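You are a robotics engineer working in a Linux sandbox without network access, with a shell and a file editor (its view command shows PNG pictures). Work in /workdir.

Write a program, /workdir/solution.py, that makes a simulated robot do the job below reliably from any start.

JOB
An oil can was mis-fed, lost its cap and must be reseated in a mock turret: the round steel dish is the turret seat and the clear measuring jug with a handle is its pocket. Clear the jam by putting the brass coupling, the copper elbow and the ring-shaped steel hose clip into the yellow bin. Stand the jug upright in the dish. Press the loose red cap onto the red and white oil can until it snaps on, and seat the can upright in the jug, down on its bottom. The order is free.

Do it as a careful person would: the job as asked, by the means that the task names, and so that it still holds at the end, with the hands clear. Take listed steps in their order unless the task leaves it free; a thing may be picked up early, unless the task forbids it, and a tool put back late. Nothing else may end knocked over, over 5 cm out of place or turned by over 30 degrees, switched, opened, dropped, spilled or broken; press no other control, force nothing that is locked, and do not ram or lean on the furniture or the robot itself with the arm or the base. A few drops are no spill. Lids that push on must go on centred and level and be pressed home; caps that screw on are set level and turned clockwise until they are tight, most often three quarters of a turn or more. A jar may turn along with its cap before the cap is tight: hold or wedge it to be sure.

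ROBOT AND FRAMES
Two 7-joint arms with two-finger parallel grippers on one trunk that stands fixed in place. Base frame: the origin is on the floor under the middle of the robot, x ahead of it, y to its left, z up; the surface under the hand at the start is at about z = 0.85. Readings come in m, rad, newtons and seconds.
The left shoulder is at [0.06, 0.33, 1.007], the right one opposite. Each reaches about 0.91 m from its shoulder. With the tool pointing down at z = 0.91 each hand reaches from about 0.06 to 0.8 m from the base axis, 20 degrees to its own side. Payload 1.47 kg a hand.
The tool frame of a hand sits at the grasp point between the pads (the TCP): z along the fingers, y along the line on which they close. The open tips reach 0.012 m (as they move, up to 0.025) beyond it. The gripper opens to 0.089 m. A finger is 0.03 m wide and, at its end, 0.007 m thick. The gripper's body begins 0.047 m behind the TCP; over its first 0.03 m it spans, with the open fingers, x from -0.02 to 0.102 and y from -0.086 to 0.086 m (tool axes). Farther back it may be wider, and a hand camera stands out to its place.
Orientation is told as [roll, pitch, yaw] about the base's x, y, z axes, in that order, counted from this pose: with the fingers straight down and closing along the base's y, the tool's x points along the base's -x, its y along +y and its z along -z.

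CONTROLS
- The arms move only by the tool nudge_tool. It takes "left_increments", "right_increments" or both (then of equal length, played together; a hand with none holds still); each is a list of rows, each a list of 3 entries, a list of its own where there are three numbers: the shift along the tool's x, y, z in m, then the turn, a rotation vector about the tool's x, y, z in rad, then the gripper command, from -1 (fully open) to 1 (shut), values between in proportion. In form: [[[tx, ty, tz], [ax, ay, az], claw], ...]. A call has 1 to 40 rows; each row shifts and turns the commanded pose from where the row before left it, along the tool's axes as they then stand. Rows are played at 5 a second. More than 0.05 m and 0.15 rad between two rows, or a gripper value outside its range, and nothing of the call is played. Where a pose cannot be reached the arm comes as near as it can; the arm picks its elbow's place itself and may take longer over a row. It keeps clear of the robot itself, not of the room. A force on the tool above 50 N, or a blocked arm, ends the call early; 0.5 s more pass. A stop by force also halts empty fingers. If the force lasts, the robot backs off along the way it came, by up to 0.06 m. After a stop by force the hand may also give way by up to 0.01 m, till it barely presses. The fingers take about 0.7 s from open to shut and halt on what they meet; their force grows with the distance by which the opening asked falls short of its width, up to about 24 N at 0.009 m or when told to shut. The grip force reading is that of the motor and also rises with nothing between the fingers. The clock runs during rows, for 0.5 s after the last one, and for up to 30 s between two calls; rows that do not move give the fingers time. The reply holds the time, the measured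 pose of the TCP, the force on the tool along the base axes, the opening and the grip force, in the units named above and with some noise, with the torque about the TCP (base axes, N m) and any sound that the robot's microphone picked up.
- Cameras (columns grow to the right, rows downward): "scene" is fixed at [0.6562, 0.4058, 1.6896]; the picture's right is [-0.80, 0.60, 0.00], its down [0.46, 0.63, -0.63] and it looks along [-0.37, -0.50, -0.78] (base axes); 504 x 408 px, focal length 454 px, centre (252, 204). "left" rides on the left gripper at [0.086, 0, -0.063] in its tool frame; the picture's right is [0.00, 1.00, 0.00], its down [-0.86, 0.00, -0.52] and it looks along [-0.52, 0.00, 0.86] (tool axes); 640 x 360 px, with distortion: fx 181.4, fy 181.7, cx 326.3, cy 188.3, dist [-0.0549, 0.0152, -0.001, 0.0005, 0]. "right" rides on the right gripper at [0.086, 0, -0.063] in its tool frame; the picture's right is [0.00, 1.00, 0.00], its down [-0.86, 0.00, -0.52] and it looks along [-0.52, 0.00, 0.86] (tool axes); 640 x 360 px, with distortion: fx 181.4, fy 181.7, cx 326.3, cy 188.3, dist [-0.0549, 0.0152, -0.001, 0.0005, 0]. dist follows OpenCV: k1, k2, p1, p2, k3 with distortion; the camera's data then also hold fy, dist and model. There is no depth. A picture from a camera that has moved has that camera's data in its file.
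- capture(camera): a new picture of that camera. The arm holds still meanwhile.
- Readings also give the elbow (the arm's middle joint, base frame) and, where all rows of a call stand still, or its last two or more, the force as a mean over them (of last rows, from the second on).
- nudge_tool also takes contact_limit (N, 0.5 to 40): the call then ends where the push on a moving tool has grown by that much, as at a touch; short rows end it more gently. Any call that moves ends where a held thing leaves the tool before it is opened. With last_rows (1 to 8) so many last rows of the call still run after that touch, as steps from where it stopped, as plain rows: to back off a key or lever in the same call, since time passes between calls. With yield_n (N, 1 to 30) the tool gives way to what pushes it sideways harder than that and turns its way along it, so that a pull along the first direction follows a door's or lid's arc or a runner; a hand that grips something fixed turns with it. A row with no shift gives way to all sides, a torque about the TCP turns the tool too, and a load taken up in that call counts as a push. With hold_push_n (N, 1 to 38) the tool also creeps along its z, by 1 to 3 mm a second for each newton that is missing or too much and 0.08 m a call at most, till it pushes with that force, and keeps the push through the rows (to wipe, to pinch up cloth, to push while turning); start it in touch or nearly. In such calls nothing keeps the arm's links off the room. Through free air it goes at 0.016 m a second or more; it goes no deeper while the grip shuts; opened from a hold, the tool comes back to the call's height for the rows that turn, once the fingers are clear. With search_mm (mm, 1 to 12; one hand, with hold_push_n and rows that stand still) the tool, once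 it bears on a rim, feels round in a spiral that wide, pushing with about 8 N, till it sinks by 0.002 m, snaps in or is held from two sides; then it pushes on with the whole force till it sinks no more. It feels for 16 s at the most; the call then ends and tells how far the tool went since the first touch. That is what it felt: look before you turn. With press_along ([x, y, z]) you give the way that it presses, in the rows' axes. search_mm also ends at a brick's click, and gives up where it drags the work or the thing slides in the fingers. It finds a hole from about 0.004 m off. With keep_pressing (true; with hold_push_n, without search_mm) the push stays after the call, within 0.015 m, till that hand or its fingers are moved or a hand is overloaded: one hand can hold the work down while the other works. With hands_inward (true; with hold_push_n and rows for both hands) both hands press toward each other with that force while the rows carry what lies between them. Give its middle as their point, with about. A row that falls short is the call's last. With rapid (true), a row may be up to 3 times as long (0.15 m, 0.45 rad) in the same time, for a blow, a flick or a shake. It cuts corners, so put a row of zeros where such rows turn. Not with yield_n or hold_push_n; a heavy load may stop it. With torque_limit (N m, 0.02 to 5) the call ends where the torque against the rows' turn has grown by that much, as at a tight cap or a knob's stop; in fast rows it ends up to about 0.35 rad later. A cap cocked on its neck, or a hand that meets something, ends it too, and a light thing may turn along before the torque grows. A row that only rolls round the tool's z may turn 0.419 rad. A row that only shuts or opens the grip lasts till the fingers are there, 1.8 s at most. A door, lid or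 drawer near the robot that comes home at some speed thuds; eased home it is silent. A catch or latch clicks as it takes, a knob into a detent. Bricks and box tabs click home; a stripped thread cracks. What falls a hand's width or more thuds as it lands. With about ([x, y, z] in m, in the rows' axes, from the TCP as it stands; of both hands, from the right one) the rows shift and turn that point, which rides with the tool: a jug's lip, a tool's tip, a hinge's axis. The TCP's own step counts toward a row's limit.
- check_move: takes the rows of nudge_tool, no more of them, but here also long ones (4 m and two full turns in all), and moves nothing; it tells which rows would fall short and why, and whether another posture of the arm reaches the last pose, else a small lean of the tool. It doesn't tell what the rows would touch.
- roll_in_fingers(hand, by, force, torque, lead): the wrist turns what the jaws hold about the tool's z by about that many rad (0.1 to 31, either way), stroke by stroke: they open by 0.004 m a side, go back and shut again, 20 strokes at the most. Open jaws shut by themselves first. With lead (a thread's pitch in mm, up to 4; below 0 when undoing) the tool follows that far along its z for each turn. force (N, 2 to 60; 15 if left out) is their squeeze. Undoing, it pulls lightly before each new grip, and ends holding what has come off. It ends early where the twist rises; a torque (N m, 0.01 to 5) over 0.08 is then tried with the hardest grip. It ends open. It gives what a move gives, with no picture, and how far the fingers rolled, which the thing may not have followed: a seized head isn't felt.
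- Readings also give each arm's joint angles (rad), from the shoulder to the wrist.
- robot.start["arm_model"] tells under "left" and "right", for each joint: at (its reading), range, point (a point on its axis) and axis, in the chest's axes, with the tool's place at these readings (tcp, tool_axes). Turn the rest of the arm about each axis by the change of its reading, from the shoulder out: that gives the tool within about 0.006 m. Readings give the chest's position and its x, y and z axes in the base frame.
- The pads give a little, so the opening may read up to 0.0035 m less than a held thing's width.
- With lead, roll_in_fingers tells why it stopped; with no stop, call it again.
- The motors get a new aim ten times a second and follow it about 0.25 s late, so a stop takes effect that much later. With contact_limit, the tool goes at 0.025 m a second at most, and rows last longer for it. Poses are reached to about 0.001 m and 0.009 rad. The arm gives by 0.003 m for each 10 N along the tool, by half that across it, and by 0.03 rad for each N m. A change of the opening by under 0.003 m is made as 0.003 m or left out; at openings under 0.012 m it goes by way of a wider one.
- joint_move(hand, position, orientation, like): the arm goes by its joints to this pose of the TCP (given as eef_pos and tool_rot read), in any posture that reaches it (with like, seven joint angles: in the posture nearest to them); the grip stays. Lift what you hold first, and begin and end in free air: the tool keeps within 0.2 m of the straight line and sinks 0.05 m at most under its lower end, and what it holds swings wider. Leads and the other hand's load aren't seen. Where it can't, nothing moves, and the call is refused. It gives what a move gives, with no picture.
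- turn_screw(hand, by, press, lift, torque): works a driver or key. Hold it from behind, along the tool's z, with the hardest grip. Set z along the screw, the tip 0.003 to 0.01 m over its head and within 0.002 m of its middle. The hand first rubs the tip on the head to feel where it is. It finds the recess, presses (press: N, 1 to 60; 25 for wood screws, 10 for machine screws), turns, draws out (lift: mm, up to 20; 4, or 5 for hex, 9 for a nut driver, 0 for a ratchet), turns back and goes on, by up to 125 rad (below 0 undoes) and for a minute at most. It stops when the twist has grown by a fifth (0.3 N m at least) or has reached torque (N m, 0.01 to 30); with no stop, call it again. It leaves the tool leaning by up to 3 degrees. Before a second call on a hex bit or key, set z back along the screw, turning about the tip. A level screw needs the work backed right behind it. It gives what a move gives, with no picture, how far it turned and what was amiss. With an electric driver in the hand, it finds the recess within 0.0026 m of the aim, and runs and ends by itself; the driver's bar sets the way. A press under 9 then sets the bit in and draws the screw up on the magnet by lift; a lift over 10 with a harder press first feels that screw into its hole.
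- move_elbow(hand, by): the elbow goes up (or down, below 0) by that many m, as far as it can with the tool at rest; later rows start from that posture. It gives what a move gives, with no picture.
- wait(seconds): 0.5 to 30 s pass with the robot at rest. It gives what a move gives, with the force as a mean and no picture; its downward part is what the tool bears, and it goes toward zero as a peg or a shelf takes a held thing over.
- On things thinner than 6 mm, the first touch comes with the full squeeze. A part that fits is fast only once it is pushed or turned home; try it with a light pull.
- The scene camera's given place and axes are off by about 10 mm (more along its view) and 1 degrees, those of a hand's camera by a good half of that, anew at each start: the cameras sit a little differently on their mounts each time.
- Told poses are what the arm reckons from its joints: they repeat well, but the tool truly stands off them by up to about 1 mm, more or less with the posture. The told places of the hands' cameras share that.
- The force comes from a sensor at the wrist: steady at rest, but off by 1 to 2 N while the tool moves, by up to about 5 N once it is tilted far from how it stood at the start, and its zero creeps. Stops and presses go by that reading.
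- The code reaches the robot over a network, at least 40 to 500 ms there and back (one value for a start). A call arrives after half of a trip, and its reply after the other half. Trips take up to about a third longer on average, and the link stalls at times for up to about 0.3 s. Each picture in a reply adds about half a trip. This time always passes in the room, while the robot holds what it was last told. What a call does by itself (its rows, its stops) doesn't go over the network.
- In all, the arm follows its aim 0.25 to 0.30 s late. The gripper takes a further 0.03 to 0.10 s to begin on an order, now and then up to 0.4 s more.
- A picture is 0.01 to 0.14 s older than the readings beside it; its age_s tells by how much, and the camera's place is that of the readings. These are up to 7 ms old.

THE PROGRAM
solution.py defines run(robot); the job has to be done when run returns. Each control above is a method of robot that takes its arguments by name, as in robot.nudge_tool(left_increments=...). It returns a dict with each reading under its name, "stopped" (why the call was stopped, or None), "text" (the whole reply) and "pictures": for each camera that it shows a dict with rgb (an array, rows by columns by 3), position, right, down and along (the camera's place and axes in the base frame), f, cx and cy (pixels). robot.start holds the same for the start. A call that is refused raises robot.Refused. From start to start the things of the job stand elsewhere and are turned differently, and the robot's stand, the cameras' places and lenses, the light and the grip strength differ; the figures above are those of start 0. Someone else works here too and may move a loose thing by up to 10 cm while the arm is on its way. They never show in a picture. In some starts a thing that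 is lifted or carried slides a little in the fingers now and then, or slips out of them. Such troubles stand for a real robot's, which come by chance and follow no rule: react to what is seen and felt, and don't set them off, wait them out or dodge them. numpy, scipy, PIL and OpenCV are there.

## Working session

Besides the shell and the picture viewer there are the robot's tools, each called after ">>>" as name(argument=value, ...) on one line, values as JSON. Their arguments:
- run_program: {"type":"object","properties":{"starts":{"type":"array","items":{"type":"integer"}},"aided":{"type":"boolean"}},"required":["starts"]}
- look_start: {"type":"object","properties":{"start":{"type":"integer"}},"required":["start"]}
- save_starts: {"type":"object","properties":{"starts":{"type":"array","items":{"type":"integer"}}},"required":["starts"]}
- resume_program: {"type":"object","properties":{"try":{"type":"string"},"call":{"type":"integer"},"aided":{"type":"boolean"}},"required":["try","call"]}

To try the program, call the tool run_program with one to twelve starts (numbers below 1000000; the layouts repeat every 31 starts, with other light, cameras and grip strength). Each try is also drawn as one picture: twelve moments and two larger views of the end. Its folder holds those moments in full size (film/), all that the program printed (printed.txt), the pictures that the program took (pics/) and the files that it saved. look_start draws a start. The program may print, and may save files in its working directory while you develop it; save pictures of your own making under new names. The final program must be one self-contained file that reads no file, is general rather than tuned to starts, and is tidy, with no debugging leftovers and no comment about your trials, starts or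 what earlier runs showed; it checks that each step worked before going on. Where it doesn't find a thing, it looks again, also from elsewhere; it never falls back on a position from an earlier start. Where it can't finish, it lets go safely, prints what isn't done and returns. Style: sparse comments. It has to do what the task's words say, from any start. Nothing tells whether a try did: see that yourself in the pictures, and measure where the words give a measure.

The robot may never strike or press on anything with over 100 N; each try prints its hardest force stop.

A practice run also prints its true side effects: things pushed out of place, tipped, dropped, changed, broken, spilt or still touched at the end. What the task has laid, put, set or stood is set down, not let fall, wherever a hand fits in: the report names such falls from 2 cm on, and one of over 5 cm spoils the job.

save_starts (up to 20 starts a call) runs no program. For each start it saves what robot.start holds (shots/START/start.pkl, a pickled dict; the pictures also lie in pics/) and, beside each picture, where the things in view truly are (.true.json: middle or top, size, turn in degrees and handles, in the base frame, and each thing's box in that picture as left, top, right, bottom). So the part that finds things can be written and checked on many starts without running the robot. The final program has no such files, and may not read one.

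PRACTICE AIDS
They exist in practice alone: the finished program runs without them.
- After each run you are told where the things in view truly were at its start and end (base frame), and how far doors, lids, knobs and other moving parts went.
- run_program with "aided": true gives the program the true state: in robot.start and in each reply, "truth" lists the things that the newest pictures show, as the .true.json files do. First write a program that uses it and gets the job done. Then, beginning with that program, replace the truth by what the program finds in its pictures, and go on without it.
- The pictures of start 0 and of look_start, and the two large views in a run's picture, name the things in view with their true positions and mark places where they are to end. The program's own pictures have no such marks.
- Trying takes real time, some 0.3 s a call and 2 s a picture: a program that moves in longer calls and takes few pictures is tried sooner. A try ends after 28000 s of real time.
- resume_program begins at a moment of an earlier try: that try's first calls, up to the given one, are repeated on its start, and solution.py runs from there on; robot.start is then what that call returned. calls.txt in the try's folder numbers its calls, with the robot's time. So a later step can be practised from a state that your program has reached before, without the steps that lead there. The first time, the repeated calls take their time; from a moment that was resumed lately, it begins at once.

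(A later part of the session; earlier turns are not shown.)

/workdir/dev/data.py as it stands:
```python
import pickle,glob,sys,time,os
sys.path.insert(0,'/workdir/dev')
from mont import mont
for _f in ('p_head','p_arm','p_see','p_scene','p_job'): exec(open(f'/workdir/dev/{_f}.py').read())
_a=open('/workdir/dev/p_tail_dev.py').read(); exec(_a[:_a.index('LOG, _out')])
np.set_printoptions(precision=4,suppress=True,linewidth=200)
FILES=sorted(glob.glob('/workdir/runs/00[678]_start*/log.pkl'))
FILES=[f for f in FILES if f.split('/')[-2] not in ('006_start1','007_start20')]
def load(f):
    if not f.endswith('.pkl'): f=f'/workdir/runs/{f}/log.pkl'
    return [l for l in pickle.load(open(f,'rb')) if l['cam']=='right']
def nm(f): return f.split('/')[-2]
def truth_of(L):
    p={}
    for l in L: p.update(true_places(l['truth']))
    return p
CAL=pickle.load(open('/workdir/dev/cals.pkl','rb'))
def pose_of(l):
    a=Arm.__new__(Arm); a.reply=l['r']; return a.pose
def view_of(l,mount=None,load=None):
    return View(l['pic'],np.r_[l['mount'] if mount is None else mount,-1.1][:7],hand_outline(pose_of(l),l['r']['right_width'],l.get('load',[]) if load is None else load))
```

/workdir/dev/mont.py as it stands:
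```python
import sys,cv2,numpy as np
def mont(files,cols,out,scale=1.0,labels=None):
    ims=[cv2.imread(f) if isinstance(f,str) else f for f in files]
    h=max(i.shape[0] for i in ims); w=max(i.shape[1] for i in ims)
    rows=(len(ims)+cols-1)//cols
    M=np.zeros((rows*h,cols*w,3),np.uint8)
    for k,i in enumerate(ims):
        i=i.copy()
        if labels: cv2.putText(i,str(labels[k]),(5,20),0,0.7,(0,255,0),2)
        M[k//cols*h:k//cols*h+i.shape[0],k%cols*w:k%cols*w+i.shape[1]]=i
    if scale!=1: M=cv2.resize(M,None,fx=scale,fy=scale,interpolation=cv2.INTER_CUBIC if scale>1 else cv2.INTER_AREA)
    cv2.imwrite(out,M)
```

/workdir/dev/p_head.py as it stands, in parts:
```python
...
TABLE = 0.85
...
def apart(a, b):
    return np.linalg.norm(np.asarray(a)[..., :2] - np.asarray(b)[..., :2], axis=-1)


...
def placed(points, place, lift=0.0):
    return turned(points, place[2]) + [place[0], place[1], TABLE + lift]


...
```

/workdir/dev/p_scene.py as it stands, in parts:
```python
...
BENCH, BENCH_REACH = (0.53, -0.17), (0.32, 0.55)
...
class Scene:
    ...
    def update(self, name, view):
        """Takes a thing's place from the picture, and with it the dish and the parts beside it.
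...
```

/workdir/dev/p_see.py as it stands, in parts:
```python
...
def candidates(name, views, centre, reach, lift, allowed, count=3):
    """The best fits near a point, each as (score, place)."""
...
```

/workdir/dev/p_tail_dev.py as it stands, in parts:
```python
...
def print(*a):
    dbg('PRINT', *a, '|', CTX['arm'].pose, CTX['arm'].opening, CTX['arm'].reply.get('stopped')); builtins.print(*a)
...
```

>>> run_program(starts=[21,22,23,24,25,27,28,29,30,45], aided=true)

```text
start 21: the program ran to its end; ended at 256 s after 120 calls; force stops 0; side effects: none; picture: runs/012_start21/film.png
truly, at the start (base frame, m): fluxed brass coupling middle [0.39, -0.238, 0.878], turned 0.0 degrees; parts bin middle [0.372, -0.463, 0.912], turned -173.0 degrees; copper elbow middle [0.39, -0.18, 0.876], turned 0.0 degrees; hose clip middle [0.546, -0.27, 0.856], turned 129.0 degrees; measuring jug middle [0.436, 0.148, 0.922], turned 165.0 degrees; steel parts dish middle [0.39, -0.208, 0.871], turned 0.0 degrees; penetrating oil can middle [0.498, -0.021, 0.931], turned 19.0 degrees; lid middle [0.36, -0.05, 0.873], turned 0.0 degrees
truly, at the end (base frame, m): fluxed brass coupling middle [0.337, -0.425, 0.868], turned -158.0 degrees; parts bin middle [0.372, -0.463, 0.912], turned -174.0 degrees; copper elbow middle [0.401, -0.413, 0.877], turned -81.0 degrees; hose clip middle [0.406, -0.41, 0.86], turned 67.0 degrees; measuring jug middle [0.378, -0.206, 0.936], turned 163.0 degrees; steel parts dish middle [0.39, -0.208, 0.871], turned 0.0 degrees; penetrating oil can middle [0.39, -0.212, 0.949], turned 19.0 degrees; lid middle [0.39, -0.212, 1.021], turned 0.0 degrees; kitchen scale tare button middle [0.384, 0.375, 0.869], slid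 to -0.0 (shut 0.0, open 0.002); kitchen scale middle [0.47, 0.43, 0.859], turned -90.0 degrees; copper pipe offcut middle [0.349, -0.484, 0.862], turned 99.0 degrees; copper pipe offcut middle [0.401, -0.48, 0.862], turned 93.0 degrees; washing-up liquid middle [0.67, -0.01, 0.962], turned -90.0 degrees; copper pipe offcut middle [0.383, -0.496, 0.862], turned 96.0 degrees
truly, parts that move: kitchen scale tare button slides from 0 (shut) to 2 (open) mm: -0 at the start, -0 to -0 on the way, -0 at the end
Done.

start 22: the program ran to its end; ended at 286 s after 121 calls; force stops 0; side effects: none; picture: runs/012_start22/film.png
truly, at the start (base frame, m): fluxed brass coupling middle [0.391, -0.239, 0.878], turned 54.0 degrees; parts bin middle [0.42, -0.511, 0.912], turned 90.0 degrees; copper elbow middle [0.344, -0.205, 0.876], turned 54.0 degrees; hose clip middle [0.556, -0.261, 0.856], turned 29.0 degrees; measuring jug middle [0.433, 0.073, 0.922], turned 179.0 degrees; steel parts dish middle [0.367, -0.221, 0.871], turned 54.0 degrees; penetrating oil can middle [0.567, -0.377, 0.931], turned 15.0 degrees; lid middle [0.36, -0.05, 0.873], turned 0.0 degrees; washing-up liquid middle [0.67, -0.01, 0.962], turned -90.0 degrees
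truly, at the end (base frame, m): fluxed brass coupling middle [0.457, -0.474, 0.877], turned 87.0 degrees; parts bin middle [0.42, -0.511, 0.912], turned 90.0 degrees; copper elbow middle [0.468, -0.541, 0.866], turned -178.0 degrees; hose clip middle [0.47, -0.479, 0.86], turned 8.0 degrees; measuring jug middle [0.355, -0.222, 0.936], turned 177.0 degrees; steel parts dish middle [0.367, -0.221, 0.871], turned 54.0 degrees; penetrating oil can middle [0.369, -0.227, 0.949], turned 14.0 degrees; lid middle [0.369, -0.227, 1.021], turned -1.0 degrees; kitchen scale tare button middle [0.384, 0.375, 0.869], slid to -0.0 (shut 0.0, open 0.002); copper pipe offcut middle [0.402, -0.486, 0.862], turned 3.0 degrees; kitchen scale middle [0.47, 0.43, 0.859], turned -90.0 degrees; copper pipe offcut middle [0.382, -0.517, 0.862], turned -1.0 degrees
truly, parts that move: kitchen scale tare button slides from 0 (shut) to 2 (open) mm: -0 at the start, -0 to -0 on the way, -0 at the end
Done.

start 23: the program ran to its end; ended at 236 s after 122 calls; force stops 0; side effects: none; picture: runs/012_start23/film.png
truly, at the start (base frame, m): fluxed brass coupling middle [0.326, -0.174, 0.878], turned -165.0 degrees; parts bin middle [0.369, -0.44, 0.912], turned 90.0 degrees; copper elbow middle [0.341, -0.23, 0.876], turned -165.0 degrees; hose clip middle [0.473, -0.251, 0.856], turned -52.0 degrees; measuring jug middle [0.388, 0.21, 0.922], turned -38.0 degrees; steel parts dish middle [0.334, -0.203, 0.871], turned -165.0 degrees; penetrating oil can middle [0.564, -0.064, 0.931], turned 174.0 degrees; lid middle [0.36, -0.05, 0.873], turned 0.0 degrees; copper pipe offcut middle [0.351, -0.415, 0.862], turned 3.0 degrees; copper pipe offcut middle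 [0.339, -0.447, 0.862], turned 0.0 degrees; washing-up liquid middle [0.67, -0.01, 0.962], turned -90.0 degrees; copper pipe offcut middle [0.351, -0.467, 0.862], turned -3.0 degrees; kitchen scale tare button middle [0.384, 0.375, 0.869], slid to -0.0 (shut 0.0, open 0.002); funnel middle [0.69, 0.19, 0.912], turned 30.0 degrees
truly, at the end (base frame, m): fluxed brass coupling middle [0.409, -0.403, 0.878], turned -86.0 degrees; parts bin middle [0.369, -0.44, 0.912], turned 90.0 degrees; copper elbow middle [0.417, -0.474, 0.866], turned -178.0 degrees; hose clip middle [0.416, -0.406, 0.86], turned -47.0 degrees; measuring jug middle [0.348, -0.211, 0.936], turned -39.0 degrees; steel parts dish middle [0.334, -0.203, 0.871], turned -165.0 degrees; penetrating oil can middle [0.338, -0.202, 0.949], turned 174.0 degrees; lid middle [0.338, -0.202, 1.021], turned 29.0 degrees; copper pipe offcut middle [0.333, -0.446, 0.862], turned -1.0 degrees; copper pipe offcut middle [0.346, -0.467, 0.862], turned -2.0 degrees; kitchen scale tare button middle [0.384, 0.375, 0.869], slid to -0.0 (shut 0.0, open 0.002); lab beaker middle [0.697, -0.15, 0.897], turned 0.0 degrees; kitchen scale middle [0.47, 0.43, 0.859], turned -90.0 degrees; washing-up liquid middle [0.67, -0.01, 0.962], turned -90.0 degrees
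truly, parts that move: kitchen scale tare button slides from 0 (shut) to 2 (open) mm: -0 at the start, -0 to -0 on the way, -0 at the end
Done.

start 24: the program ran to its end; ended at 249 s after 124 calls; force stops 0; side effects: none; picture: runs/012_start24/film.png
truly, at the start (base frame, m): fluxed brass coupling middle [0.34, -0.277, 0.878], turned 0.0 degrees; parts bin middle [0.37, -0.437, 0.912], turned 90.0 degrees; copper elbow middle [0.34, -0.219, 0.876], turned 0.0 degrees; hose clip middle [0.498, -0.272, 0.856], turned 3.0 degrees; measuring jug middle [0.314, 0.06, 0.922], turned 39.0 degrees; steel parts dish middle [0.34, -0.247, 0.871], turned 0.0 degrees; penetrating oil can middle [0.601, -0.243, 0.931], turned -83.0 degrees; lid middle [0.31, -0.1, 0.873], turned 0.0 degrees; copper pipe offcut middle [0.352, -0.412, 0.862], turned 3.0 degrees; copper pipe offcut middle [0.34, -0.444, 0.862], turned 0.0 degrees; copper pipe offcut middle [0.352, -0.464, 0.862], turned -3.0 degrees; washing-up liquid middle [0.62, -0.06, 0.962], turned -90.0 degrees
truly, at the end (base frame, m): fluxed brass coupling middle [0.401, -0.472, 0.877], turned -179.0 degrees; parts bin middle [0.37, -0.437, 0.912], turned 90.0 degrees; copper elbow middle [0.416, -0.409, 0.866], turned 165.0 degrees; hose clip middle [0.415, -0.467, 0.86], turned -37.0 degrees; measuring jug middle [0.35, -0.237, 0.936], turned 41.0 degrees; steel parts dish middle [0.34, -0.247, 0.871], turned 0.0 degrees; penetrating oil can middle [0.34, -0.247, 0.949], turned -82.0 degrees; lid middle [0.34, -0.247, 1.021], turned 1.0 degrees; copper pipe offcut middle [0.352, -0.412, 0.862], turned 3.0 degrees; copper pipe offcut middle [0.339, -0.442, 0.862], turned 0.0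 degrees; copper pipe offcut middle [0.351, -0.459, 0.862], turned 1.0 degrees; kitchen scale tare button middle [0.334, 0.325, 0.869], slid to -0.0 (shut 0.0, open 0.002); kitchen scale middle [0.42, 0.38, 0.859], turned -90.0 degrees
truly, parts that move: kitchen scale tare button slides from 0 (shut) to 2 (open) mm: -0 at the start, -0 to -0 on the way, -0 at the end
Done.

start 25: the program ran to its end; ended at 247 s after 119 calls; force stops 0; side effects: none; picture: runs/012_start25/film.png
truly, at the start (base frame, m): fluxed brass coupling middle [0.413, -0.308, 0.878], turned -93.0 degrees; parts bin middle [0.381, -0.585, 0.912], turned 8.0 degrees; copper elbow middle [0.471, -0.312, 0.876], turned -93.0 degrees; hose clip middle [0.591, -0.441, 0.856], turned 38.0 degrees; measuring jug middle [0.479, 0.08, 0.922], turned -52.0 degrees; steel parts dish middle [0.443, -0.31, 0.871], turned -93.0 degrees; penetrating oil can middle [0.606, -0.18, 0.931], turned 40.0 degrees; lid middle [0.36, -0.05, 0.873], turned 0.0 degrees; copper pipe offcut middle [0.37, -0.556, 0.862], turned -82.0 degrees; copper pipe offcut middle [0.352, -0.571, 0.862], turned -85.0 degrees; copper pipe offcut middle [0.403, -0.564, 0.862], turned -79.0 degrees; washing-up liquid middle [0.67, -0.01, 0.962], turned -90.0 degrees
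truly, at the end (base frame, m): fluxed brass coupling middle [0.35, -0.638, 0.868], turned 22.0 degrees; parts bin middle [0.381, -0.585, 0.912], turned 8.0 degrees; copper elbow middle [0.418, -0.629, 0.866], turned -79.0 degrees; hose clip middle [0.591, -0.441, 0.856], turned 38.0 degrees; measuring jug middle [0.453, -0.322, 0.936], turned -53.0 degrees; steel parts dish middle [0.443, -0.31, 0.871], turned -93.0 degrees; penetrating oil can middle [0.442, -0.31, 0.949], turned 40.0 degrees; lid middle [0.442, -0.31, 1.021], turned 0.0 degrees; kitchen scale tare button middle [0.384, 0.375, 0.869], slid to -0.0 (shut 0.0, open 0.002); copper pipe offcut middle [0.37, -0.556, 0.862], turned -82.0 degrees; copper pipe offcut middle [0.403, -0.564, 0.862], turned -79.0 degrees; kitchen scale middle [0.47, 0.43, 0.859], turned -90.0 degrees; copper pipe offcut middle [0.352, -0.571, 0.862], turned -85.0 degrees; washing-up liquid middle [0.67, -0.01, 0.962], turned -90.0 degrees; lab beaker middle [0.748, -0.22, 0.897], turned 0.0 degrees
truly, parts that move: kitchen scale tare button slides from 0 (shut) to 2 (open) mm: -0 at the start, -0 to -0 on the way, -0 at the end
clear clip: stopped in row 38 (right hand): the arm was blocked (forearm on something outside); the commanded pose is now the measured one
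clear clip: stopped in row 2 (right hand): the arm was blocked (upper arm on something outside); the commanded pose is now the measured one
clear clip: stopped in row 2 (right hand): the arm was blocked; the commanded pose is now the measured one
clear clip: stopped in row 5 (right hand): the arm was blocked (upper arm on something outside); the commanded pose is now the measured one
clear clip: stopped in row 2 (right hand): the arm was blocked; the commanded pose is now the measured one
clear clip: stopped in row 2 (right hand): the arm was blocked (upper arm on something outside); the commanded pose is now the measured one
clear clip: stopped in row 2 (right hand): the arm was blocked; the commanded pose is now the measured one
Not done: the clip is not in the bin.

start 27: the program ran to its end; ended at 432 s after 188 calls; force stops 0; side effects: none; picture: runs/012_start27/film.png
truly, at the start (base frame, m): fluxed brass coupling middle [0.409, -0.268, 0.878], turned 81.0 degrees; parts bin middle [0.37, -0.49, 0.912], turned 90.0 degrees; copper elbow middle [0.351, -0.259, 0.876], turned 81.0 degrees; hose clip middle [0.544, -0.407, 0.856], turned -98.0 degrees; measuring jug middle [0.383, 0.164, 0.922], turned -173.0 degrees; steel parts dish middle [0.379, -0.263, 0.871], turned 81.0 degrees; penetrating oil can middle [0.529, 0.014, 0.931], turned 170.0 degrees; lid middle [0.36, -0.1, 0.873], turned 0.0 degrees; washing-up liquid middle [0.67, -0.06, 0.962], turned -90.0 degrees
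truly, at the end (base frame, m): fluxed brass coupling middle [0.41, -0.531, 0.868], turned -91.0 degrees; parts bin middle [0.37, -0.49, 0.912], turned 90.0 degrees; copper elbow middle [0.416, -0.461, 0.866], turned 167.0 degrees; hose clip middle [0.544, -0.407, 0.856], turned -98.0 degrees; measuring jug middle [0.365, -0.265, 0.936], turned -173.0 degrees; steel parts dish middle [0.379, -0.263, 0.871], turned 81.0 degrees; penetrating oil can middle [0.381, -0.265, 0.949], turned 170.0 degrees; lid middle [0.381, -0.265, 1.021], turned -6.0 degrees; copper pipe offcut middle [0.352, -0.465, 0.862], turned 3.0 degrees; copper pipe offcut middle [0.34, -0.497, 0.862], turned 0.0 degrees; copper pipe offcut middle [0.347, -0.517, 0.862], turned -3.0 degrees; kitchen scale tare button middle [0.384, 0.325, 0.869], slid to -0.0 (shut 0.0, open 0.002)
truly, parts that move: kitchen scale tare button slides from 0 (shut) to 2 (open) mm: -0 at the start, -0 to -0 on the way, -0 at the end
clear clip: the clip is not where it was seen
clear clip: the fingers met something on the way down
clear clip: the fingers met something on the way down
clear clip: the fingers met something on the way down
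clear clip: the fingers met something on the way down
clear clip: the fingers met something on the way down
clear clip: the fingers met something on the way down
clear elbow: the arm fell short
clear coupling: the coupling has moved
Not done: the clip is not in the bin.

start 28: the program ran to its end; ended at 272 s after 135 calls; force stops 0; side effects: none; picture: runs/012_start28/film.png
truly, at the start (base frame, m): fluxed brass coupling middle [0.34, -0.273, 0.878], turned 0.0 degrees; parts bin middle [0.297, -0.491, 0.912], turned 167.0 degrees; copper elbow middle [0.34, -0.215, 0.876], turned 0.0 degrees; hose clip middle [0.527, -0.358, 0.856], turned 87.0 degrees; measuring jug middle [0.357, 0.101, 0.922], turned 150.0 degrees; steel parts dish middle [0.34, -0.243, 0.871], turned 0.0 degrees; penetrating oil can middle [0.449, -0.107, 0.931], turned -59.0 degrees; lid middle [0.31, -0.1, 0.873], turned 0.0 degrees; washing-up liquid middle [0.62, -0.06, 0.962], turned -90.0 degrees; copper pipe offcut middle [0.269, -0.503, 0.862], turned 80.0 degrees; copper pipe offcut middle [0.319, -0.515, 0.862], turned 74.0 degrees; copper pipe offcut middle [0.297, -0.522, 0.862], turned 77.0 degrees
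truly, at the end (base frame, m): fluxed brass coupling middle [0.275, -0.442, 0.868], turned -179.0 degrees; parts bin middle [0.297, -0.491, 0.912], turned 167.0 degrees; copper elbow middle [0.336, -0.451, 0.876], turned -100.0 degrees; hose clip middle [0.35, -0.453, 0.86], turned 72.0 degrees; measuring jug middle [0.326, -0.234, 0.936], turned 149.0 degrees; steel parts dish middle [0.34, -0.243, 0.871], turned 0.0 degrees; penetrating oil can middle [0.34, -0.241, 0.949], turned -59.0 degrees; lid middle [0.34, -0.241, 1.021], turned 1.0 degrees; copper pipe offcut middle [0.269, -0.503, 0.862], turned 80.0 degrees; copper pipe offcut middle [0.319, -0.518, 0.862], turned 73.0 degrees; copper pipe offcut middle [0.296, -0.524, 0.862], turned 77.0 degrees; kitchen scale tare button middle [0.334, 0.325, 0.869], slid to -0.0 (shut 0.0, open 0.002); kitchen scale middle [0.42, 0.38, 0.859], turned -90.0 degrees
truly, parts that move: kitchen scale tare button slides from 0 (shut) to 2 (open) mm: -0 at the start, -0 to -0 on the way, -0 at the end
clear coupling: the coupling has moved
clear coupling: it slipped out of the fingers
Done.

start 29: the program ran to its end; ended at 246 s after 130 calls; force stops 0; side effects: none; picture: runs/012_start29/film.png
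truly, at the start (base frame, m): fluxed brass coupling middle [0.446, -0.211, 0.878], turned -3.0 degrees; parts bin middle [0.396, -0.454, 0.912], turned 95.0 degrees; copper elbow middle [0.45, -0.153, 0.876], turned -3.0 degrees; hose clip middle [0.618, -0.302, 0.856], turned 99.0 degrees; measuring jug middle [0.426, 0.19, 0.922], turned -46.0 degrees; steel parts dish middle [0.448, -0.181, 0.871], turned -3.0 degrees; penetrating oil can middle [0.576, -0.04, 0.931], turned -53.0 degrees; lid middle [0.36, -0.05, 0.873], turned 0.0 degrees; washing-up liquid middle [0.67, -0.01, 0.962], turned -90.0 degrees; kitchen scale tare button middle [0.384, 0.375, 0.869], slid to -0.0 (shut 0.0, open 0.002); funnel middle [0.69, 0.19, 0.912], turned 30.0 degrees
truly, at the end (base frame, m): fluxed brass coupling middle [0.443, -0.416, 0.875], turned 81.0 degrees; parts bin middle [0.396, -0.454, 0.912], turned 95.0 degrees; copper elbow middle [0.447, -0.483, 0.866], turned -174.0 degrees; hose clip middle [0.442, -0.421, 0.86], turned 166.0 degrees; measuring jug middle [0.457, -0.193, 0.936], turned -46.0 degrees; steel parts dish middle [0.448, -0.181, 0.871], turned -3.0 degrees; penetrating oil can middle [0.447, -0.179, 0.949], turned -68.0 degrees; lid middle [0.447, -0.179, 1.021], turned 15.0 degrees; washing-up liquid middle [0.67, -0.01, 0.962], turned -90.0 degrees; copper pipe offcut middle [0.376, -0.431, 0.862], turned 8.0 degrees; kitchen scale tare button middle [0.384, 0.375, 0.869], slid to -0.0 (shut 0.0, open 0.002); lab beaker middle [0.794, -0.15, 0.897], turned 0.0 degrees; copper pipe offcut middle [0.361, -0.463, 0.862], turned 4.0 degrees; kitchen scale middle [0.47, 0.43, 0.859], turned -90.0 degrees; copper pipe offcut middle [0.375,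 -0.483, 0.862], turned 3.0 degrees
truly, parts that move: kitchen scale tare button slides from 0 (shut) to 2 (open) mm: -0 at the start, -0 to -0 on the way, -0 at the end
clear clip: the fingers met something on the way down
Done.

start 30: the program ran to its end; ended at 256 s after 121 calls; force stops 0; side effects: none; picture: runs/012_start30/film.png
truly, at the start (base frame, m): fluxed brass coupling middle [0.364, -0.23, 0.878], turned -168.0 degrees; parts bin middle [0.372, -0.44, 0.912], turned 90.0 degrees; copper elbow middle [0.376, -0.286, 0.876], turned -168.0 degrees; hose clip middle [0.518, -0.16, 0.856], turned 96.0 degrees; measuring jug middle [0.393, 0.109, 0.922], turned 146.0 degrees; steel parts dish middle [0.37, -0.259, 0.871], turned -168.0 degrees; penetrating oil can middle [0.577, -0.04, 0.931], turned -26.0 degrees; lid middle [0.36, -0.05, 0.873], turned 0.0 degrees; copper pipe offcut middle [0.354, -0.415, 0.862], turned 3.0 degrees; copper pipe offcut middle [0.342, -0.447, 0.862], turned 0.0 degrees; washing-up liquid middle [0.67, -0.01, 0.962], turned -90.0 degrees; copper pipe offcut middle [0.354, -0.467, 0.862], turned -3.0 degrees
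truly, at the end (base frame, m): fluxed brass coupling middle [0.423, -0.413, 0.873], turned -90.0 degrees; parts bin middle [0.372, -0.439, 0.912], turned 90.0 degrees; copper elbow middle [0.406, -0.475, 0.866], turned 10.0 degrees; hose clip middle [0.422, -0.396, 0.86], turned -160.0 degrees; measuring jug middle [0.361, -0.246, 0.936], turned 133.0 degrees; steel parts dish middle [0.37, -0.259, 0.871], turned -168.0 degrees; penetrating oil can middle [0.371, -0.256, 0.949], turned -39.0 degrees; lid middle [0.371, -0.256, 1.021], turned 22.0 degrees; copper pipe offcut middle [0.354, -0.414, 0.862], turned 3.0 degrees; copper pipe offcut middle [0.342, -0.446, 0.862], turned 0.0 degrees; copper pipe offcut middle [0.353, -0.466, 0.862], turned -2.0 degrees; kitchen scale tare button middle [0.384, 0.375, 0.869], slid to -0.0 (shut 0.0, open 0.002); lab beaker middle [0.7, -0.15, 0.897], turned 0.0 degrees; kitchen scale middle [0.47, 0.43, 0.859], turned -90.0 degrees; washing-up liquid middle [0.67, -0.01, 0.962], turned -90.0 degrees
truly, parts that move: kitchen scale tare button slides from 0 (shut) to 2 (open) mm: -0 at the start, -0 to -0 on the way, -0 at the end
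Done.

start 45: the program ran to its end; ended at 222 s after 107 calls; force stops 0; side effects: none; picture: runs/012_start45/film.png
truly, at the start (base frame, m): fluxed brass coupling middle [0.587, -0.284, 0.878], turned 52.0 degrees; parts bin middle [0.57, -0.463, 0.912], turned 90.0 degrees; copper elbow middle [0.541, -0.248, 0.876], turned 52.0 degrees; hose clip middle [0.753, -0.392, 0.856], turned -114.0 degrees; measuring jug middle [0.476, 0.066, 0.922], turned -88.0 degrees; steel parts dish middle [0.563, -0.265, 0.871], turned 52.0 degrees; penetrating oil can middle [0.708, -0.003, 0.931], turned 69.0 degrees; lid middle [0.51, -0.1, 0.873], turned 0.0 degrees; kitchen scale tare button middle [0.534, 0.325, 0.869], slid to -0.0 (shut 0.0, open 0.002)
truly, at the end (base frame, m): fluxed brass coupling middle [0.616, -0.498, 0.868], turned -90.0 degrees; parts bin middle [0.57, -0.462, 0.912], turned 90.0 degrees; copper elbow middle [0.623, -0.416, 0.867], turned -10.0 degrees; hose clip middle [0.753, -0.392, 0.856], turned -114.0 degrees; measuring jug middle [0.564, -0.281, 0.936], turned -89.0 degrees; steel parts dish middle [0.563, -0.265, 0.871], turned 52.0 degrees; penetrating oil can middle [0.564, -0.264, 0.949], turned 69.0 degrees; lid middle [0.564, -0.264, 1.021], turned 90.0 degrees; copper pipe offcut middle [0.552, -0.437, 0.862], turned 3.0 degrees; copper pipe offcut middle [0.54, -0.469, 0.862], turned 0.0 degrees; copper pipe offcut middle [0.544, -0.489, 0.862], turned -2.0 degrees; washing-up liquid middle [0.82, -0.06, 0.962], turned -90.0 degrees
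truly, parts that move: kitchen scale tare button slides from 0 (shut) to 2 (open) mm: -0 at the start, -0 to -0 on the way, -0 at the end
clear clip: it is out of reach
clear clip: it is out of reach
clear clip: it is out of reach
clear clip: it is out of reach
clear clip: it is out of reach
clear clip: it is out of reach
clear clip: it is out of reach
Not done: the clip is not in the bin.
```

```bash
cd /workdir/runs; for s in 25 27 45; do echo == $s; grep -E "find (clip|beaker)|choose|PRINT|STEP|STOP|touch" 012_start$s/dbg.txt | awk '/STEP clear elbow/{exit} {print}' | cut -c1-130 | head -24; done; grep PRINT 012_start29/dbg.txt | head -1;  grep -B8 "PRINT clear clip" 012_start29/dbg.txt | cut -c1-130
```

```text
== 25
   0.0 STEP get_bearings
  33.0   find beaker n7 pic 6 0.83 [ 0.7485 -0.2198  0.    ] err 0.5 0.2 0
  33.0   find clip n7 pic 6 0.33 [ 0.2811 -0.4626  1.9199] err -307.1 -25.2 162
  51.0   find beaker n7 pic 8 0.87 [ 0.7489 -0.2195  0.    ] err 0.9 0.5 0
  51.0   find clip n7 pic 8 0.33 [ 0.2803 -0.4633  1.9199] err -307.8 -25.9 162
  51.0 STEP clear clip
  51.0   choose [ 0.267  -0.4521  0.8783 -0.6981  0.8378  0.    ]
  51.0   STOP stopped in row 38 (right hand): the arm was blocked (forearm on something outside); the commanded pose is now the me
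  66.4 PRINT clear clip: stopped in row 38 (right hand): the arm was blocked (forearm on something outside); the commanded pose is
  66.4   choose [ 0.267  -0.4521  0.8783 -0.6981  0.8378  0.    ]
  67.7   STOP stopped in row 2 (right hand): the arm was blocked (upper arm on something outside); the commanded pose is now the m
  69.8 PRINT clear clip: stopped in row 2 (right hand): the arm was blocked (upper arm on something outside); the commanded pose i
  69.8   choose [ 0.267  -0.4521  0.8783 -0.6981  0.8378  0.    ]
  71.1   STOP stopped in row 2 (right hand): the arm was blocked; the commanded pose is now the measured one
  73.2 PRINT clear clip: stopped in row 2 (right hand): the arm was blocked; the commanded pose is now the measured one | [ 0.2633
  73.2   choose [ 0.267  -0.4521  0.8783 -0.6981  0.8378  0.    ]
  74.6   STOP stopped in row 5 (right hand): the arm was blocked (upper arm on something outside); the commanded pose is now the m
  76.0 PRINT clear clip: stopped in row 5 (right hand): the arm was blocked (upper arm on something outside); the commanded pose i
  76.0   choose [ 0.267  -0.4521  0.8783 -0.6981  0.8378  0.    ]
  77.2   STOP stopped in row 2 (right hand): the arm was blocked; the commanded pose is now the measured one
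  78.4 PRINT clear clip: stopped in row 2 (right hand): the arm was blocked; the commanded pose is now the measured one | [ 0.2567
  78.4   choose [ 0.267  -0.4521  0.8783 -0.6981  0.8378  0.    ]
  79.6   STOP stopped in row 2 (right hand): the arm was blocked (upper arm on something outside); the commanded pose is now the m
  80.7 PRINT clear clip: stopped in row 2 (right hand): the arm was blocked (upper arm on something outside); the commanded pose i
== 27
   0.0 STEP get_bearings
  29.6   find beaker n7 pic 6 0.81 [ 0.6989 -0.2001  0.    ] err 0.9 -0.1 0
  29.6   find clip n7 pic 6 0.40 [ 0.5496 -0.4082  3.1416] err 1.0 -0.6 8
  49.5   find beaker n7 pic 8 0.83 [ 0.6996 -0.1997  0.    ] err 1.6 0.3 0
  49.5   find clip n7 pic 8 0.37 [ 0.5502 -0.4065  3.1416] err 1.7 1.2 8
  49.5 STEP clear clip
  49.5   choose [ 0.5462 -0.3933  0.8784 -1.5708  0.6283  0.    ]
  72.0   find clip n1 pic 9 0.28 [ 0.5431 -0.4071  0.6981] err -5.5 0.6 -131
  72.0   choose [ 0.5462 -0.3933  0.8784 -1.5708  0.6283  0.    ]
  75.8   find clip n1 pic 10 0.45 [ 0.5482 -0.4084  3.1416] err -0.3 -0.7 8
  75.8 PRINT clear clip: the clip is not where it was seen | [ 0.4921 -0.3612  1.0157 -0.6686  0.625   0.    ] 0.0619 None
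 105.6   find beaker n7 pic 17 0.80 [ 0.6998 -0.1995  0.    ] err 1.8 0.5 0
 105.6   find clip n7 pic 17 0.37 [0.3811 0.3193 2.618 ] err -167.4 726.9 -21
 105.6   choose [ 0.3638  0.3193  0.8783 -0.      0.8378  0.    ]
 120.4   find clip n1 pic 18 0.57 [0.3815 0.3146 2.618 ] err -167.0 722.2 -21
 120.4   choose [ 0.3678  0.3146  0.8792 -0.      0.6283  0.    ]
 127.1   find clip n1 pic 19 0.45 [0.3779 0.3148 0.6981] err -170.7 722.5 -131
 127.1   touch [0.3658 0.3153 0.8941] [-0.2, -0.1, 0.8]
 130.4   find clip n1 pic 20 0.35 [0.3762 0.3901 1.3963] err -172.4 797.7 -91
 130.4 PRINT clear clip: the fingers met something on the way down | [ 0.3658  0.3153  0.8941 -0.0005  0.628   0.0057] 0.056 stopp
 132.9   choose [ 0.3678  0.3146  0.8792 -0.      0.6283  0.    ]
 134.9   find clip n1 pic 21 0.56 [0.3795 0.3708 1.3963] err -169.0 778.4 -91
 134.9   choose [0.3807 0.3571 0.8792 1.6581 0.6283 0.    ]
 139.9   find clip n1 pic 22 0.52 [0.3811 0.4485 3.6652] err -167.4 856.1 38
== 45
   0.0 STEP get_bearings
  26.6   find beaker n7 pic 6 0.36 [ 0.2144 -0.1063  0.    ] err -683.6 66.7 0
  26.6   find clip n7 pic 6 0.50 [0.8202 0.3437 4.1888] err 63.0 737.5 83
  44.3   find beaker n7 pic 8 0.36 [ 0.2142 -0.1069  0.    ] err -683.8 66.1 0
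  44.3   find clip n7 pic 8 0.46 [0.8206 0.3476 4.1888] err 63.4 741.4 83
  44.3 STEP clear clip
  44.3 PRINT clear clip: it is out of reach | [ 0.5355 -0.1513  0.9854  2.0456  0.005   0.002 ] 0.0196 None
  44.3 PRINT clear clip: it is out of reach | [ 0.5355 -0.1513  0.9854  2.0456  0.005   0.002 ] 0.0196 None
  44.3 PRINT clear clip: it is out of reach | [ 0.5355 -0.1513  0.9854  2.0456  0.005   0.002 ] 0.0196 None
  44.3 PRINT clear clip: it is out of reach | [ 0.5355 -0.1513  0.9854  2.0456  0.005   0.002 ] 0.0196 None
  44.3 PRINT clear clip: it is out of reach | [ 0.5355 -0.1513  0.9854  2.0456  0.005   0.002 ] 0.0196 None
  44.3 PRINT clear clip: it is out of reach | [ 0.5355 -0.1513  0.9854  2.0456  0.005   0.002 ] 0.0196 None
  44.3 PRINT clear clip: it is out of reach | [ 0.5355 -0.1513  0.9854  2.0456  0.005   0.002 ] 0.0196 None
  44.3 STEP stand_clear
  61.6 PRINT clear clip: the fingers met something on the way down | [ 0.6131 -0.3019  0.8827  1.6686 -0.002  -0.002 ] 0.0558 stopped in row 9 (right hand): the force on the tool changed by as much as was asked; the commanded pose now lies on the row's line, as far along as the tool got
  41.7   find clip n7 pic 8 0.44 [ 0.6149 -0.3009  0.1745] err 1.4 1.8 0
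  41.7 STEP clear clip
  41.7   choose [ 0.6149 -0.3009  0.8749  0.6981  0.      0.    ]
  52.6   find clip n1 pic 9 0.57 [ 0.6134 -0.3034  1.9199] err -0.1 -0.7 101
  52.6   choose [ 0.6134 -0.3034  0.8749  1.6581  0.      0.    ]
  59.0   find clip n1 pic 10 0.46 [ 0.6139 -0.3049  0.    ] err 0.5 -2.2 -9
  59.0   touch [ 0.6131 -0.3019  0.8827] [0.2, 0.0, 0.2]
  61.6   find clip n1 pic 11 0.36 [ 0.6113 -0.3057  1.3963] err -0.2 -3.1 72
  61.6 PRINT clear clip: the fingers met something on the way down | [ 0.6131 -0.3019  0.8827  1.6686 -0.002  -0.002 ] 0.0558 stop
```

```bash
cd /workdir/dev; cat > t11.py <<'E'
import cv2,sys,glob,pickle,numpy as np
from mont import mont
ims=[];lab=[]
for a in sys.argv[2:]:
    r,i=a.split(':')
    if i[0]=='f': f=sorted(glob.glob(f'/workdir/runs/{r}/film/*.png'))[int(i[1:])]; im=cv2.imread(f); im=cv2.resize(im,(int(im.shape[1]*360/im.shape[0]),360)) if im.shape[0]>420 else im
    else: im=np.ascontiguousarray(pickle.load(open(f'/workdir/runs/{r}/log.pkl','rb'))[int(i)]['pic']['rgb'][...,::-1])
    ims.append(im); lab.append(a[4:])
mont(ims,int(sys.argv[1]),'m1.png',labels=lab)
E
ls ../runs/012_start25/film; python t11.py 3 012_start25:f3 012_start25:f4 012_start25:5 012_start27:5 012_start27:9 012_start27:10
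```

```text
00_0s.png
01_19s.png
02_45s.png
03_66s.png
04_84s.png
05_96s.png
06_119s.png
07_138s.png
08_164s.png
09_183s.png
10_224s.png
11_247s.png
```

View /workdir/dev/m1.png

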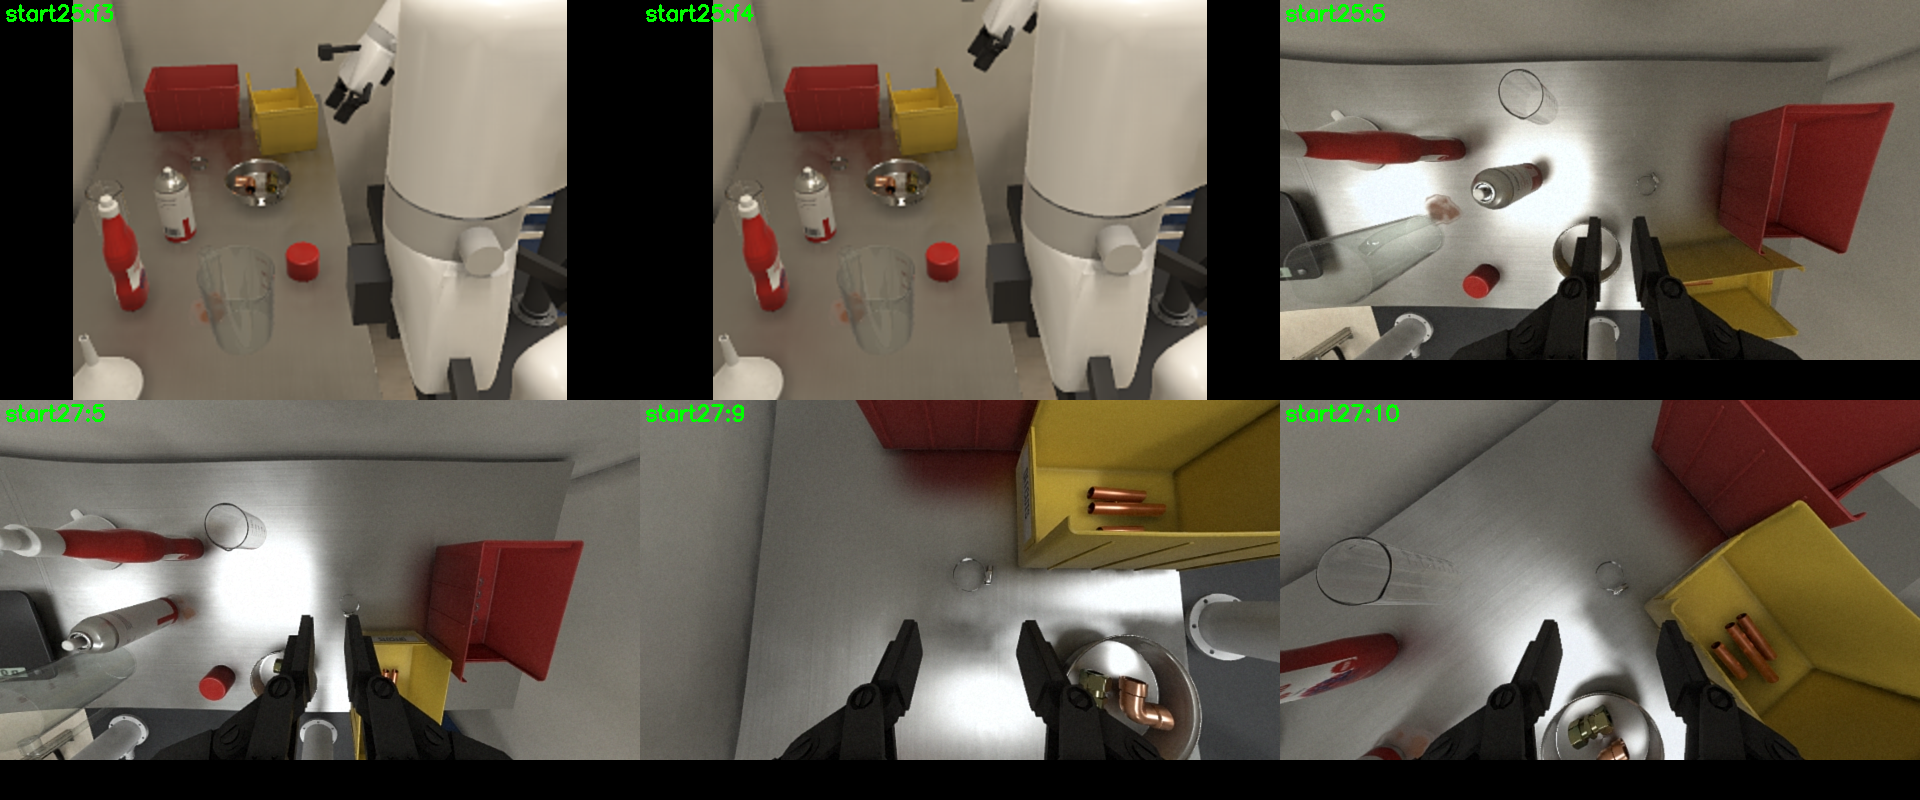

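```bash
cd /workdir/dev; cat > f1.py <<'E'
from data import *
NEW=sorted(glob.glob('/workdir/runs/009_*/log.pkl')+glob.glob('/workdir/runs/012_*/log.pkl'))
def sets(f):
    L=load(f)
    if f in FILES:
        m=CAL[nm(f)]; T=truth_of(L[::-1]); T.update(truth_of(L[:6]))
        yield 's',[view_of(l,m) for l in L[:6]],T
        i=[i for i,l in enumerate(L) if l['tag']=='clip'][0]
        yield 'h',[view_of(L[i],m)],truth_of(L[:i+1])
    else:
        m=L[-1]['mount']; T=truth_of(L[:12][::-1]); T.update(truth_of(L[:7]))
        yield 's',[view_of(l,m) for l in L[:7]],T
        for i in (9,10):
            if 'clip' in L[i]['tag'] and apart(pose_of(L[i]),T['clip'])<0.12: yield 'h',[view_of(L[i],m)],truth_of(L[:i+1])
def extra(v):
    g=v.picture['rgb'].astype(np.float32).mean(-1); g=cv2.GaussianBlur(g,(0,0),0.8)
    gy,gx=np.gradient(g); gxy,gxx=np.gradient(gx); gyy=np.gradient(gy,axis=0)
    h=(gxx-gyy)+2j*gxy; h=h*np.sign(gxx+gyy); e=abs(h)**2
    r=np.sqrt(h*abs(h)/(cv2.GaussianBlur(e,(0,0),3)+4*np.median(e)))
    v.fields['ridge']=np.stack([r.real,r.imag],-1).astype(np.float32)
    v.fields['energy']=(v.fields['edge']**2).sum(-1)
    c=np.hypot(gx,gy)/(g+10); v.fields['busy']=(c/(c+0.03)).astype(np.float32)
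    v.fields['dark']=np.clip(1-v.brightness/70,0,1)
def flat(v,kind,P):
    if kind!='ridge': return v.flat(kind,P)
    k=v.fields['edge']; v.fields['edge']=v.fields['ridge']; o=v.flat('edge',P); v.fields['edge']=k; return o
g=np.arange(-0.046,0.0461,0.001); Z=g[:,None]+1j*g; B=np.rint(abs(Z)/0.002).astype(int).ravel(); NB=23
cnt=np.bincount(B)[:NB]; U=np.exp(-2j*np.angle(Z))
KINDS=[('edge',0.001),('edge',0.006),('edge',0.011),('ridge',0.001),('ridge',0.006),('ridge',0.011),('energy',0.004),('busy',0.004),('colour',0.003),('dark',0.003)]
def feats(V,p):
    F=[]
    for v in V:
        o=[]
        for k,z in KINDS:
            P=placed(np.stack(np.broadcast_arrays(g[:,None],g,z),-1),[p[0],p[1],0]).astype(np.float32)
            a,w=flat(v,k,P)
            if np.iscomplexobj(a): a=(a*U).real
            o.append(np.bincount(B,a.ravel())[:NB]/cnt)
        o.append(np.bincount(B,w.ravel())[:NB]/cnt); o.append(np.full(NB,np.linalg.norm(v.position-[p[0],p[1],TABLE])))
        F.append(o)
    return np.array(F,np.float32)
if __name__=='__main__':
  D=[]; part=int(sys.argv[1])
  for f in (FILES+NEW)[part::2]:
    for mode,V,T in sets(f):
        for v in V: extra(v)
        yes=lambda p:np.ones(p.shape[:2],bool)
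        pos=max(candidates('clip',V,T['clip'][:2],0.002,0,yes,1),key=lambda x:x[0],default=(0,T['clip']))
        neg=candidates('clip',V,BENCH if mode=='s' else T['clip'][:2],BENCH_REACH if mode=='s' else 0.3,0,lambda p:apart(p,T['clip'])>0.012,40 if mode=='s' else 20)
        for y,(s,p) in [(1,pos)]+[(0,n) for n in neg if apart(n[1],T['clip'])>0.008]:
            D.append(dict(run=nm(f),mode=mode,y=y,s=s,p=p,T=T,F=feats(V,p)))
  pickle.dump(D,open(f'feat{part}.pkl','wb'))
E
time (python f1.py 0 & python f1.py 1; wait)
cat > f2.py <<'E'
from f1 import *
D=pickle.load(open('feat0.pkl','rb'))+pickle.load(open('feat1.pkl','rb'))
np.set_printoptions(precision=2,linewidth=220)
def fuse(d): F=d['F']; return F[:,:-2].sum(0)/(F[:,-2].sum(0)+0.05*len(F))
if __name__=='__main__':
  print('r',np.arange(NB)*2)
  for mode in 'sh':
    P=np.array([fuse(d) for d in D if d['y'] and d['mode']==mode]); N=np.array([fuse(d) for d in D if not d['y'] and d['mode']==mode and d['s']>0.28])
    print(mode,len(P),len(N))
    for i,k in enumerate(KINDS):
        print(str(k).ljust(18),'+',np.rint(100*P[:,i].mean(0)).astype(int)[2:]); print(' '*18,'-',np.rint(100*N[:,i].mean(0)).astype(int)[2:])
E
python f2.py
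```

```text
r [ 0  2  4  6  8 10 12 14 16 18 20 22 24 26 28 30 32 34 36 38 40 42 44]
s 31 208
('edge', 0.001)    + [ 1  3  7 10 14 23 39 43 29 49 60 39 24 19 16 11  7  5  4  3  2]
                   - [ 0  1  1  2  4  8 18 28 33 30 24 18 13 10  8  6  5  4  3  3  2]
('edge', 0.006)    + [ 2  5  7  9 12 21 35 38 41 56 54 34 21 17 15 11  7  5  4  3  3]
                   - [ 1  1  2  2  3  6 13 28 44 41 28 18 12  9  7  6  4  3  3  3  3]
('edge', 0.011)    + [ 0  2  6 10 17 24 22 34 70 52 24 24 22 17 14 10  7  6  5  4  3]
                   - [ 0  1  3  4  6  8 14 24 36 38 29 19 14 10  7  6  5  4  4  4  3]
('ridge', 0.001)   + [ 0  1  1  3  6 13 21 44 70 53 35 30 22 14 10  8  5  3  2  1  1]
                   - [ 1  1  2  3  7 12 17 20 22 23 20 15 11  8  6  5  4  3  2  2  1]
('ridge', 0.006)   + [-1 -1  0  2  6 13 26 50 63 54 40 30 19 12  9  7  5  3  2  1  1]
                   - [ 1  1  2  4  7 11 19 23 22 25 25 20 14  9  6  4  3  3  2  2  2]
('ridge', 0.011)   + [ 1  2  3  4  8 17 38 50 38 48 45 24 16 12  9  6  4  2  2  1  1]
                   - [ 1  2  3  5  7 10 16 20 21 23 25 20 15 10  7  5  4  3  3  2  2]
('energy', 0.004)  + [ 20  21  23  25  30  46  79 105 108 125 120  83  56  45  38  31  28  28  29  30  32]
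                   - [33 33 33 32 33 36 45 62 75 76 68 59 53 50 49 48 48 48 47 47 47]
('busy', 0.004)    + [30 32 34 37 41 47 55 59 60 61 59 52 45 39 36 32 29 27 26 25 24]
                   - [30 31 31 31 32 34 37 40 43 44 43 41 40 39 38 37 36 36 35 35 34]
('colour', 0.003)  + [1 1 2 2 2 2 2 2 2 2 2 2 3 3 3 3 3 3 3 4 4]
                   - [3 3 3 3 3 3 3 3 3 3 3 3 4 4 4 5 5 5 5 5 5]
('dark', 0.003)    + [1 1 1 1 1 1 2 3 3 3 2 1 1 1 1 1 1 0 0 0 0]
                   - [6 6 6 7 7 7 7 6 6 6 6 6 6 6 6 5 5 5 5 5 5]
h 38 316
('edge', 0.001)    + [ 0  3  5 13 22 25 26 54 65 61 50 29 18 18 13 12 10  8  6  5  4]
                   - [ 0  0  0  1  3  9 16 24 30 25 18 12 10 10  8  5  4  3  3  2  2]
('edge', 0.006)    + [ 1  3  9 17 26 25 26 48 65 93 26 12 16 17 14 12 11  7  5  5  4]
                   - [-1  0  0  1  2  5  9 21 37 33 24 19 13 10  7  4  3  1  1  0  1]
('edge', 0.011)    + [ 2  6 12 19 24 28 23 35 98 57 12 13 17 16 12 11 10  8  6  5  4]
                   - [ 0  1  2  3  4  6 11 19 31 28 17 12 11  9  7  5  4  2  1  1  1]
('ridge', 0.001)   + [ 2  1  4  7  6  6 15 38 80 78 42 23 17  9  7  4  4  3  2  1  1]
                   - [ 1  0  1  3  5  8 12 15 16 17 13  9  8  6  4  2  1  1  0  0 -1]
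('ridge', 0.006)   + [  1   3   5   6   4   6  15  41 102  71  42   8   6   8   8   5   3   2   2   1   1]
                   - [ 0  0  0  1  2  4 11 18 19 23 18 11  9  7  5  2  0  0 -1 -1 -2]
('ridge', 0.011)   + [ 3  2  4  4  7 10 27 55 76 72 22  5  6  9  8  4  2  2  2  1  1]
                   - [ 0  0  1  2  4  6  9 15 17 19 14 10  8  6  4  2  1  0 -1 -1 -1]
('energy', 0.004)  + [ 34  34  34  39  45  40  32  78 105 120  72  42  44  48  46  48  48  47  48  49  48]
                   - [39 38 37 36 34 36 42 55 69 69 62 57 55 54 53 51 50 49 49 49 49]
('busy', 0.004)    + [22 23 26 31 37 41 44 58 66 67 55 44 39 37 34 32 31 29 28 28 28]
                   - [30 30 30 31 32 34 37 42 45 46 46 45 44 43 42 41 41 40 40 39 39]
('colour', 0.003)  + [2 2 2 1 1 1 1 0 0 0 1 1 2 2 1 2 2 2 2 2 2]
                   - [ 1  1  1  2  3  3  5  7 10 13 16 18 20 21 22 22 23 23 23 23 23]
('dark', 0.003)    + [0 0 0 0 0 0 0 1 4 4 2 1 1 1 1 0 0 0 0 0 0]
                   - [4 4 4 4 4 4 4 4 4 5 5 6 6 6 7 7 7 6 6 6 6]
real	1m18.529s
user	2m29.269s
sys	0m0.914s
```

```bash
cd /workdir/dev; cat > f3.py <<'E'
from f2 import *
from scipy.optimize import minimize
def fuse(d,pw=0):
    F=d['F']; k=(0.4/F[:,-1,:1])**pw; k=k/k.max() if len(F)==1 else k
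    return (F[:,:-2]*k[:,None]).sum(0)/((F[:,-2]*k).sum(0)+0.05*len(F))
sel=[(3,10),(4,10),(5,9),(5,11),(2,10),(1,11),(0,12),(0,9),(6,4),(6,20),(7,4),(7,10),(7,20),(8,4),(8,18),(9,4),(1,5),(4,5),(4,17)]
for pw in (0,2):
  X=np.array([[fuse(d,pw)[a,b] for a,b in sel] for d in D]); y=np.array([d['y'] for d in D])*2-1
  wt=np.where(y>0,8,1)
  f=lambda w:(wt*np.logaddexp(0,-y*(X@w[1:]+w[0]))).sum()+0.3*(w[1:]**2).sum()
  w=minimize(f,np.zeros(len(sel)+1)).x
  print([(KINDS[a],2*b,round(x,1)) for (a,b),x in zip(sel,w[1:])],w[0])
  s=X@w[1:]+w[0]
  for m in 'sh':
    M=np.array([d['mode']==m for d in D]); print(m,np.sort(s[M&(y>0)])[:8],np.sort(s[M&(y<0)])[::-1][:8])
E
python f3.py
```

```text
[(('ridge', 0.001), 20, np.float64(5.8)), (('ridge', 0.006), 20, np.float64(4.2)), (('ridge', 0.011), 18, np.float64(1.4)), (('ridge', 0.011), 22, np.float64(0.8)), (('edge', 0.011), 20, np.float64(0.2)), (('edge', 0.006), 22, np.float64(0.5)), (('edge', 0.001), 24, np.float64(3.5)), (('edge', 0.001), 18, np.float64(-1.3)), (('energy', 0.004), 8, np.float64(-0.5)), (('energy', 0.004), 40, np.float64(-4.7)), (('busy', 0.004), 8, np.float64(4.2)), (('busy', 0.004), 20, np.float64(4.4)), (('busy', 0.004), 40, np.float64(-2.2)), (('colour', 0.003), 8, np.float64(0.4)), (('colour', 0.003), 36, np.float64(-2.1)), (('dark', 0.003), 8, np.float64(-1.6)), (('edge', 0.006), 10, np.float64(3.0)), (('ridge', 0.006), 10, np.float64(-0.2)), (('ridge', 0.006), 34, np.float64(1.2))] -7.310892566262073
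s [-1.32 -0.48  0.29  1.52  1.99  2.    2.03  2.04] [ 1.6  -0.93 -1.   -1.03 -1.06 -1.1  -1.47 -1.57]
h [1.49 1.66 1.74 1.85 2.05 2.41 2.68 3.15] [ 3.81  2.74  1.54  0.42  0.13  0.12 -0.15 -0.31]
[(('ridge', 0.001), 20, np.float64(6.0)), (('ridge', 0.006), 20, np.float64(4.5)), (('ridge', 0.011), 18, np.float64(1.7)), (('ridge', 0.011), 22, np.float64(0.6)), (('edge', 0.011), 20, np.float64(0.2)), (('edge', 0.006), 22, np.float64(0.1)), (('edge', 0.001), 24, np.float64(3.1)), (('edge', 0.001), 18, np.float64(-1.0)), (('energy', 0.004), 8, np.float64(-0.3)), (('energy', 0.004), 40, np.float64(-4.4)), (('busy', 0.004), 8, np.float64(3.9)), (('busy', 0.004), 20, np.float64(3.9)), (('busy', 0.004), 40, np.float64(-2.1)), (('colour', 0.003), 8, np.float64(0.9)), (('colour', 0.003), 36, np.float64(-2.3)), (('dark', 0.003), 8, np.float64(-1.7)), (('edge', 0.006), 10, np.float64(3.0)), (('ridge', 0.006), 10, np.float64(0.0)), (('ridge', 0.006), 34, np.float64(1.0))] -7.20825531887974
s [-1.58 -0.56  0.31  1.62  1.87  1.97  2.31  2.59] [ 1.57 -1.55 -1.57 -1.74 -1.75 -1.75 -1.77 -1.85]
h [1.58 1.6  1.71 2.02 2.2  2.34 2.67 3.2 ] [ 3.49  2.68  1.97  0.41  0.37  0.01 -0.12 -0.36]
```

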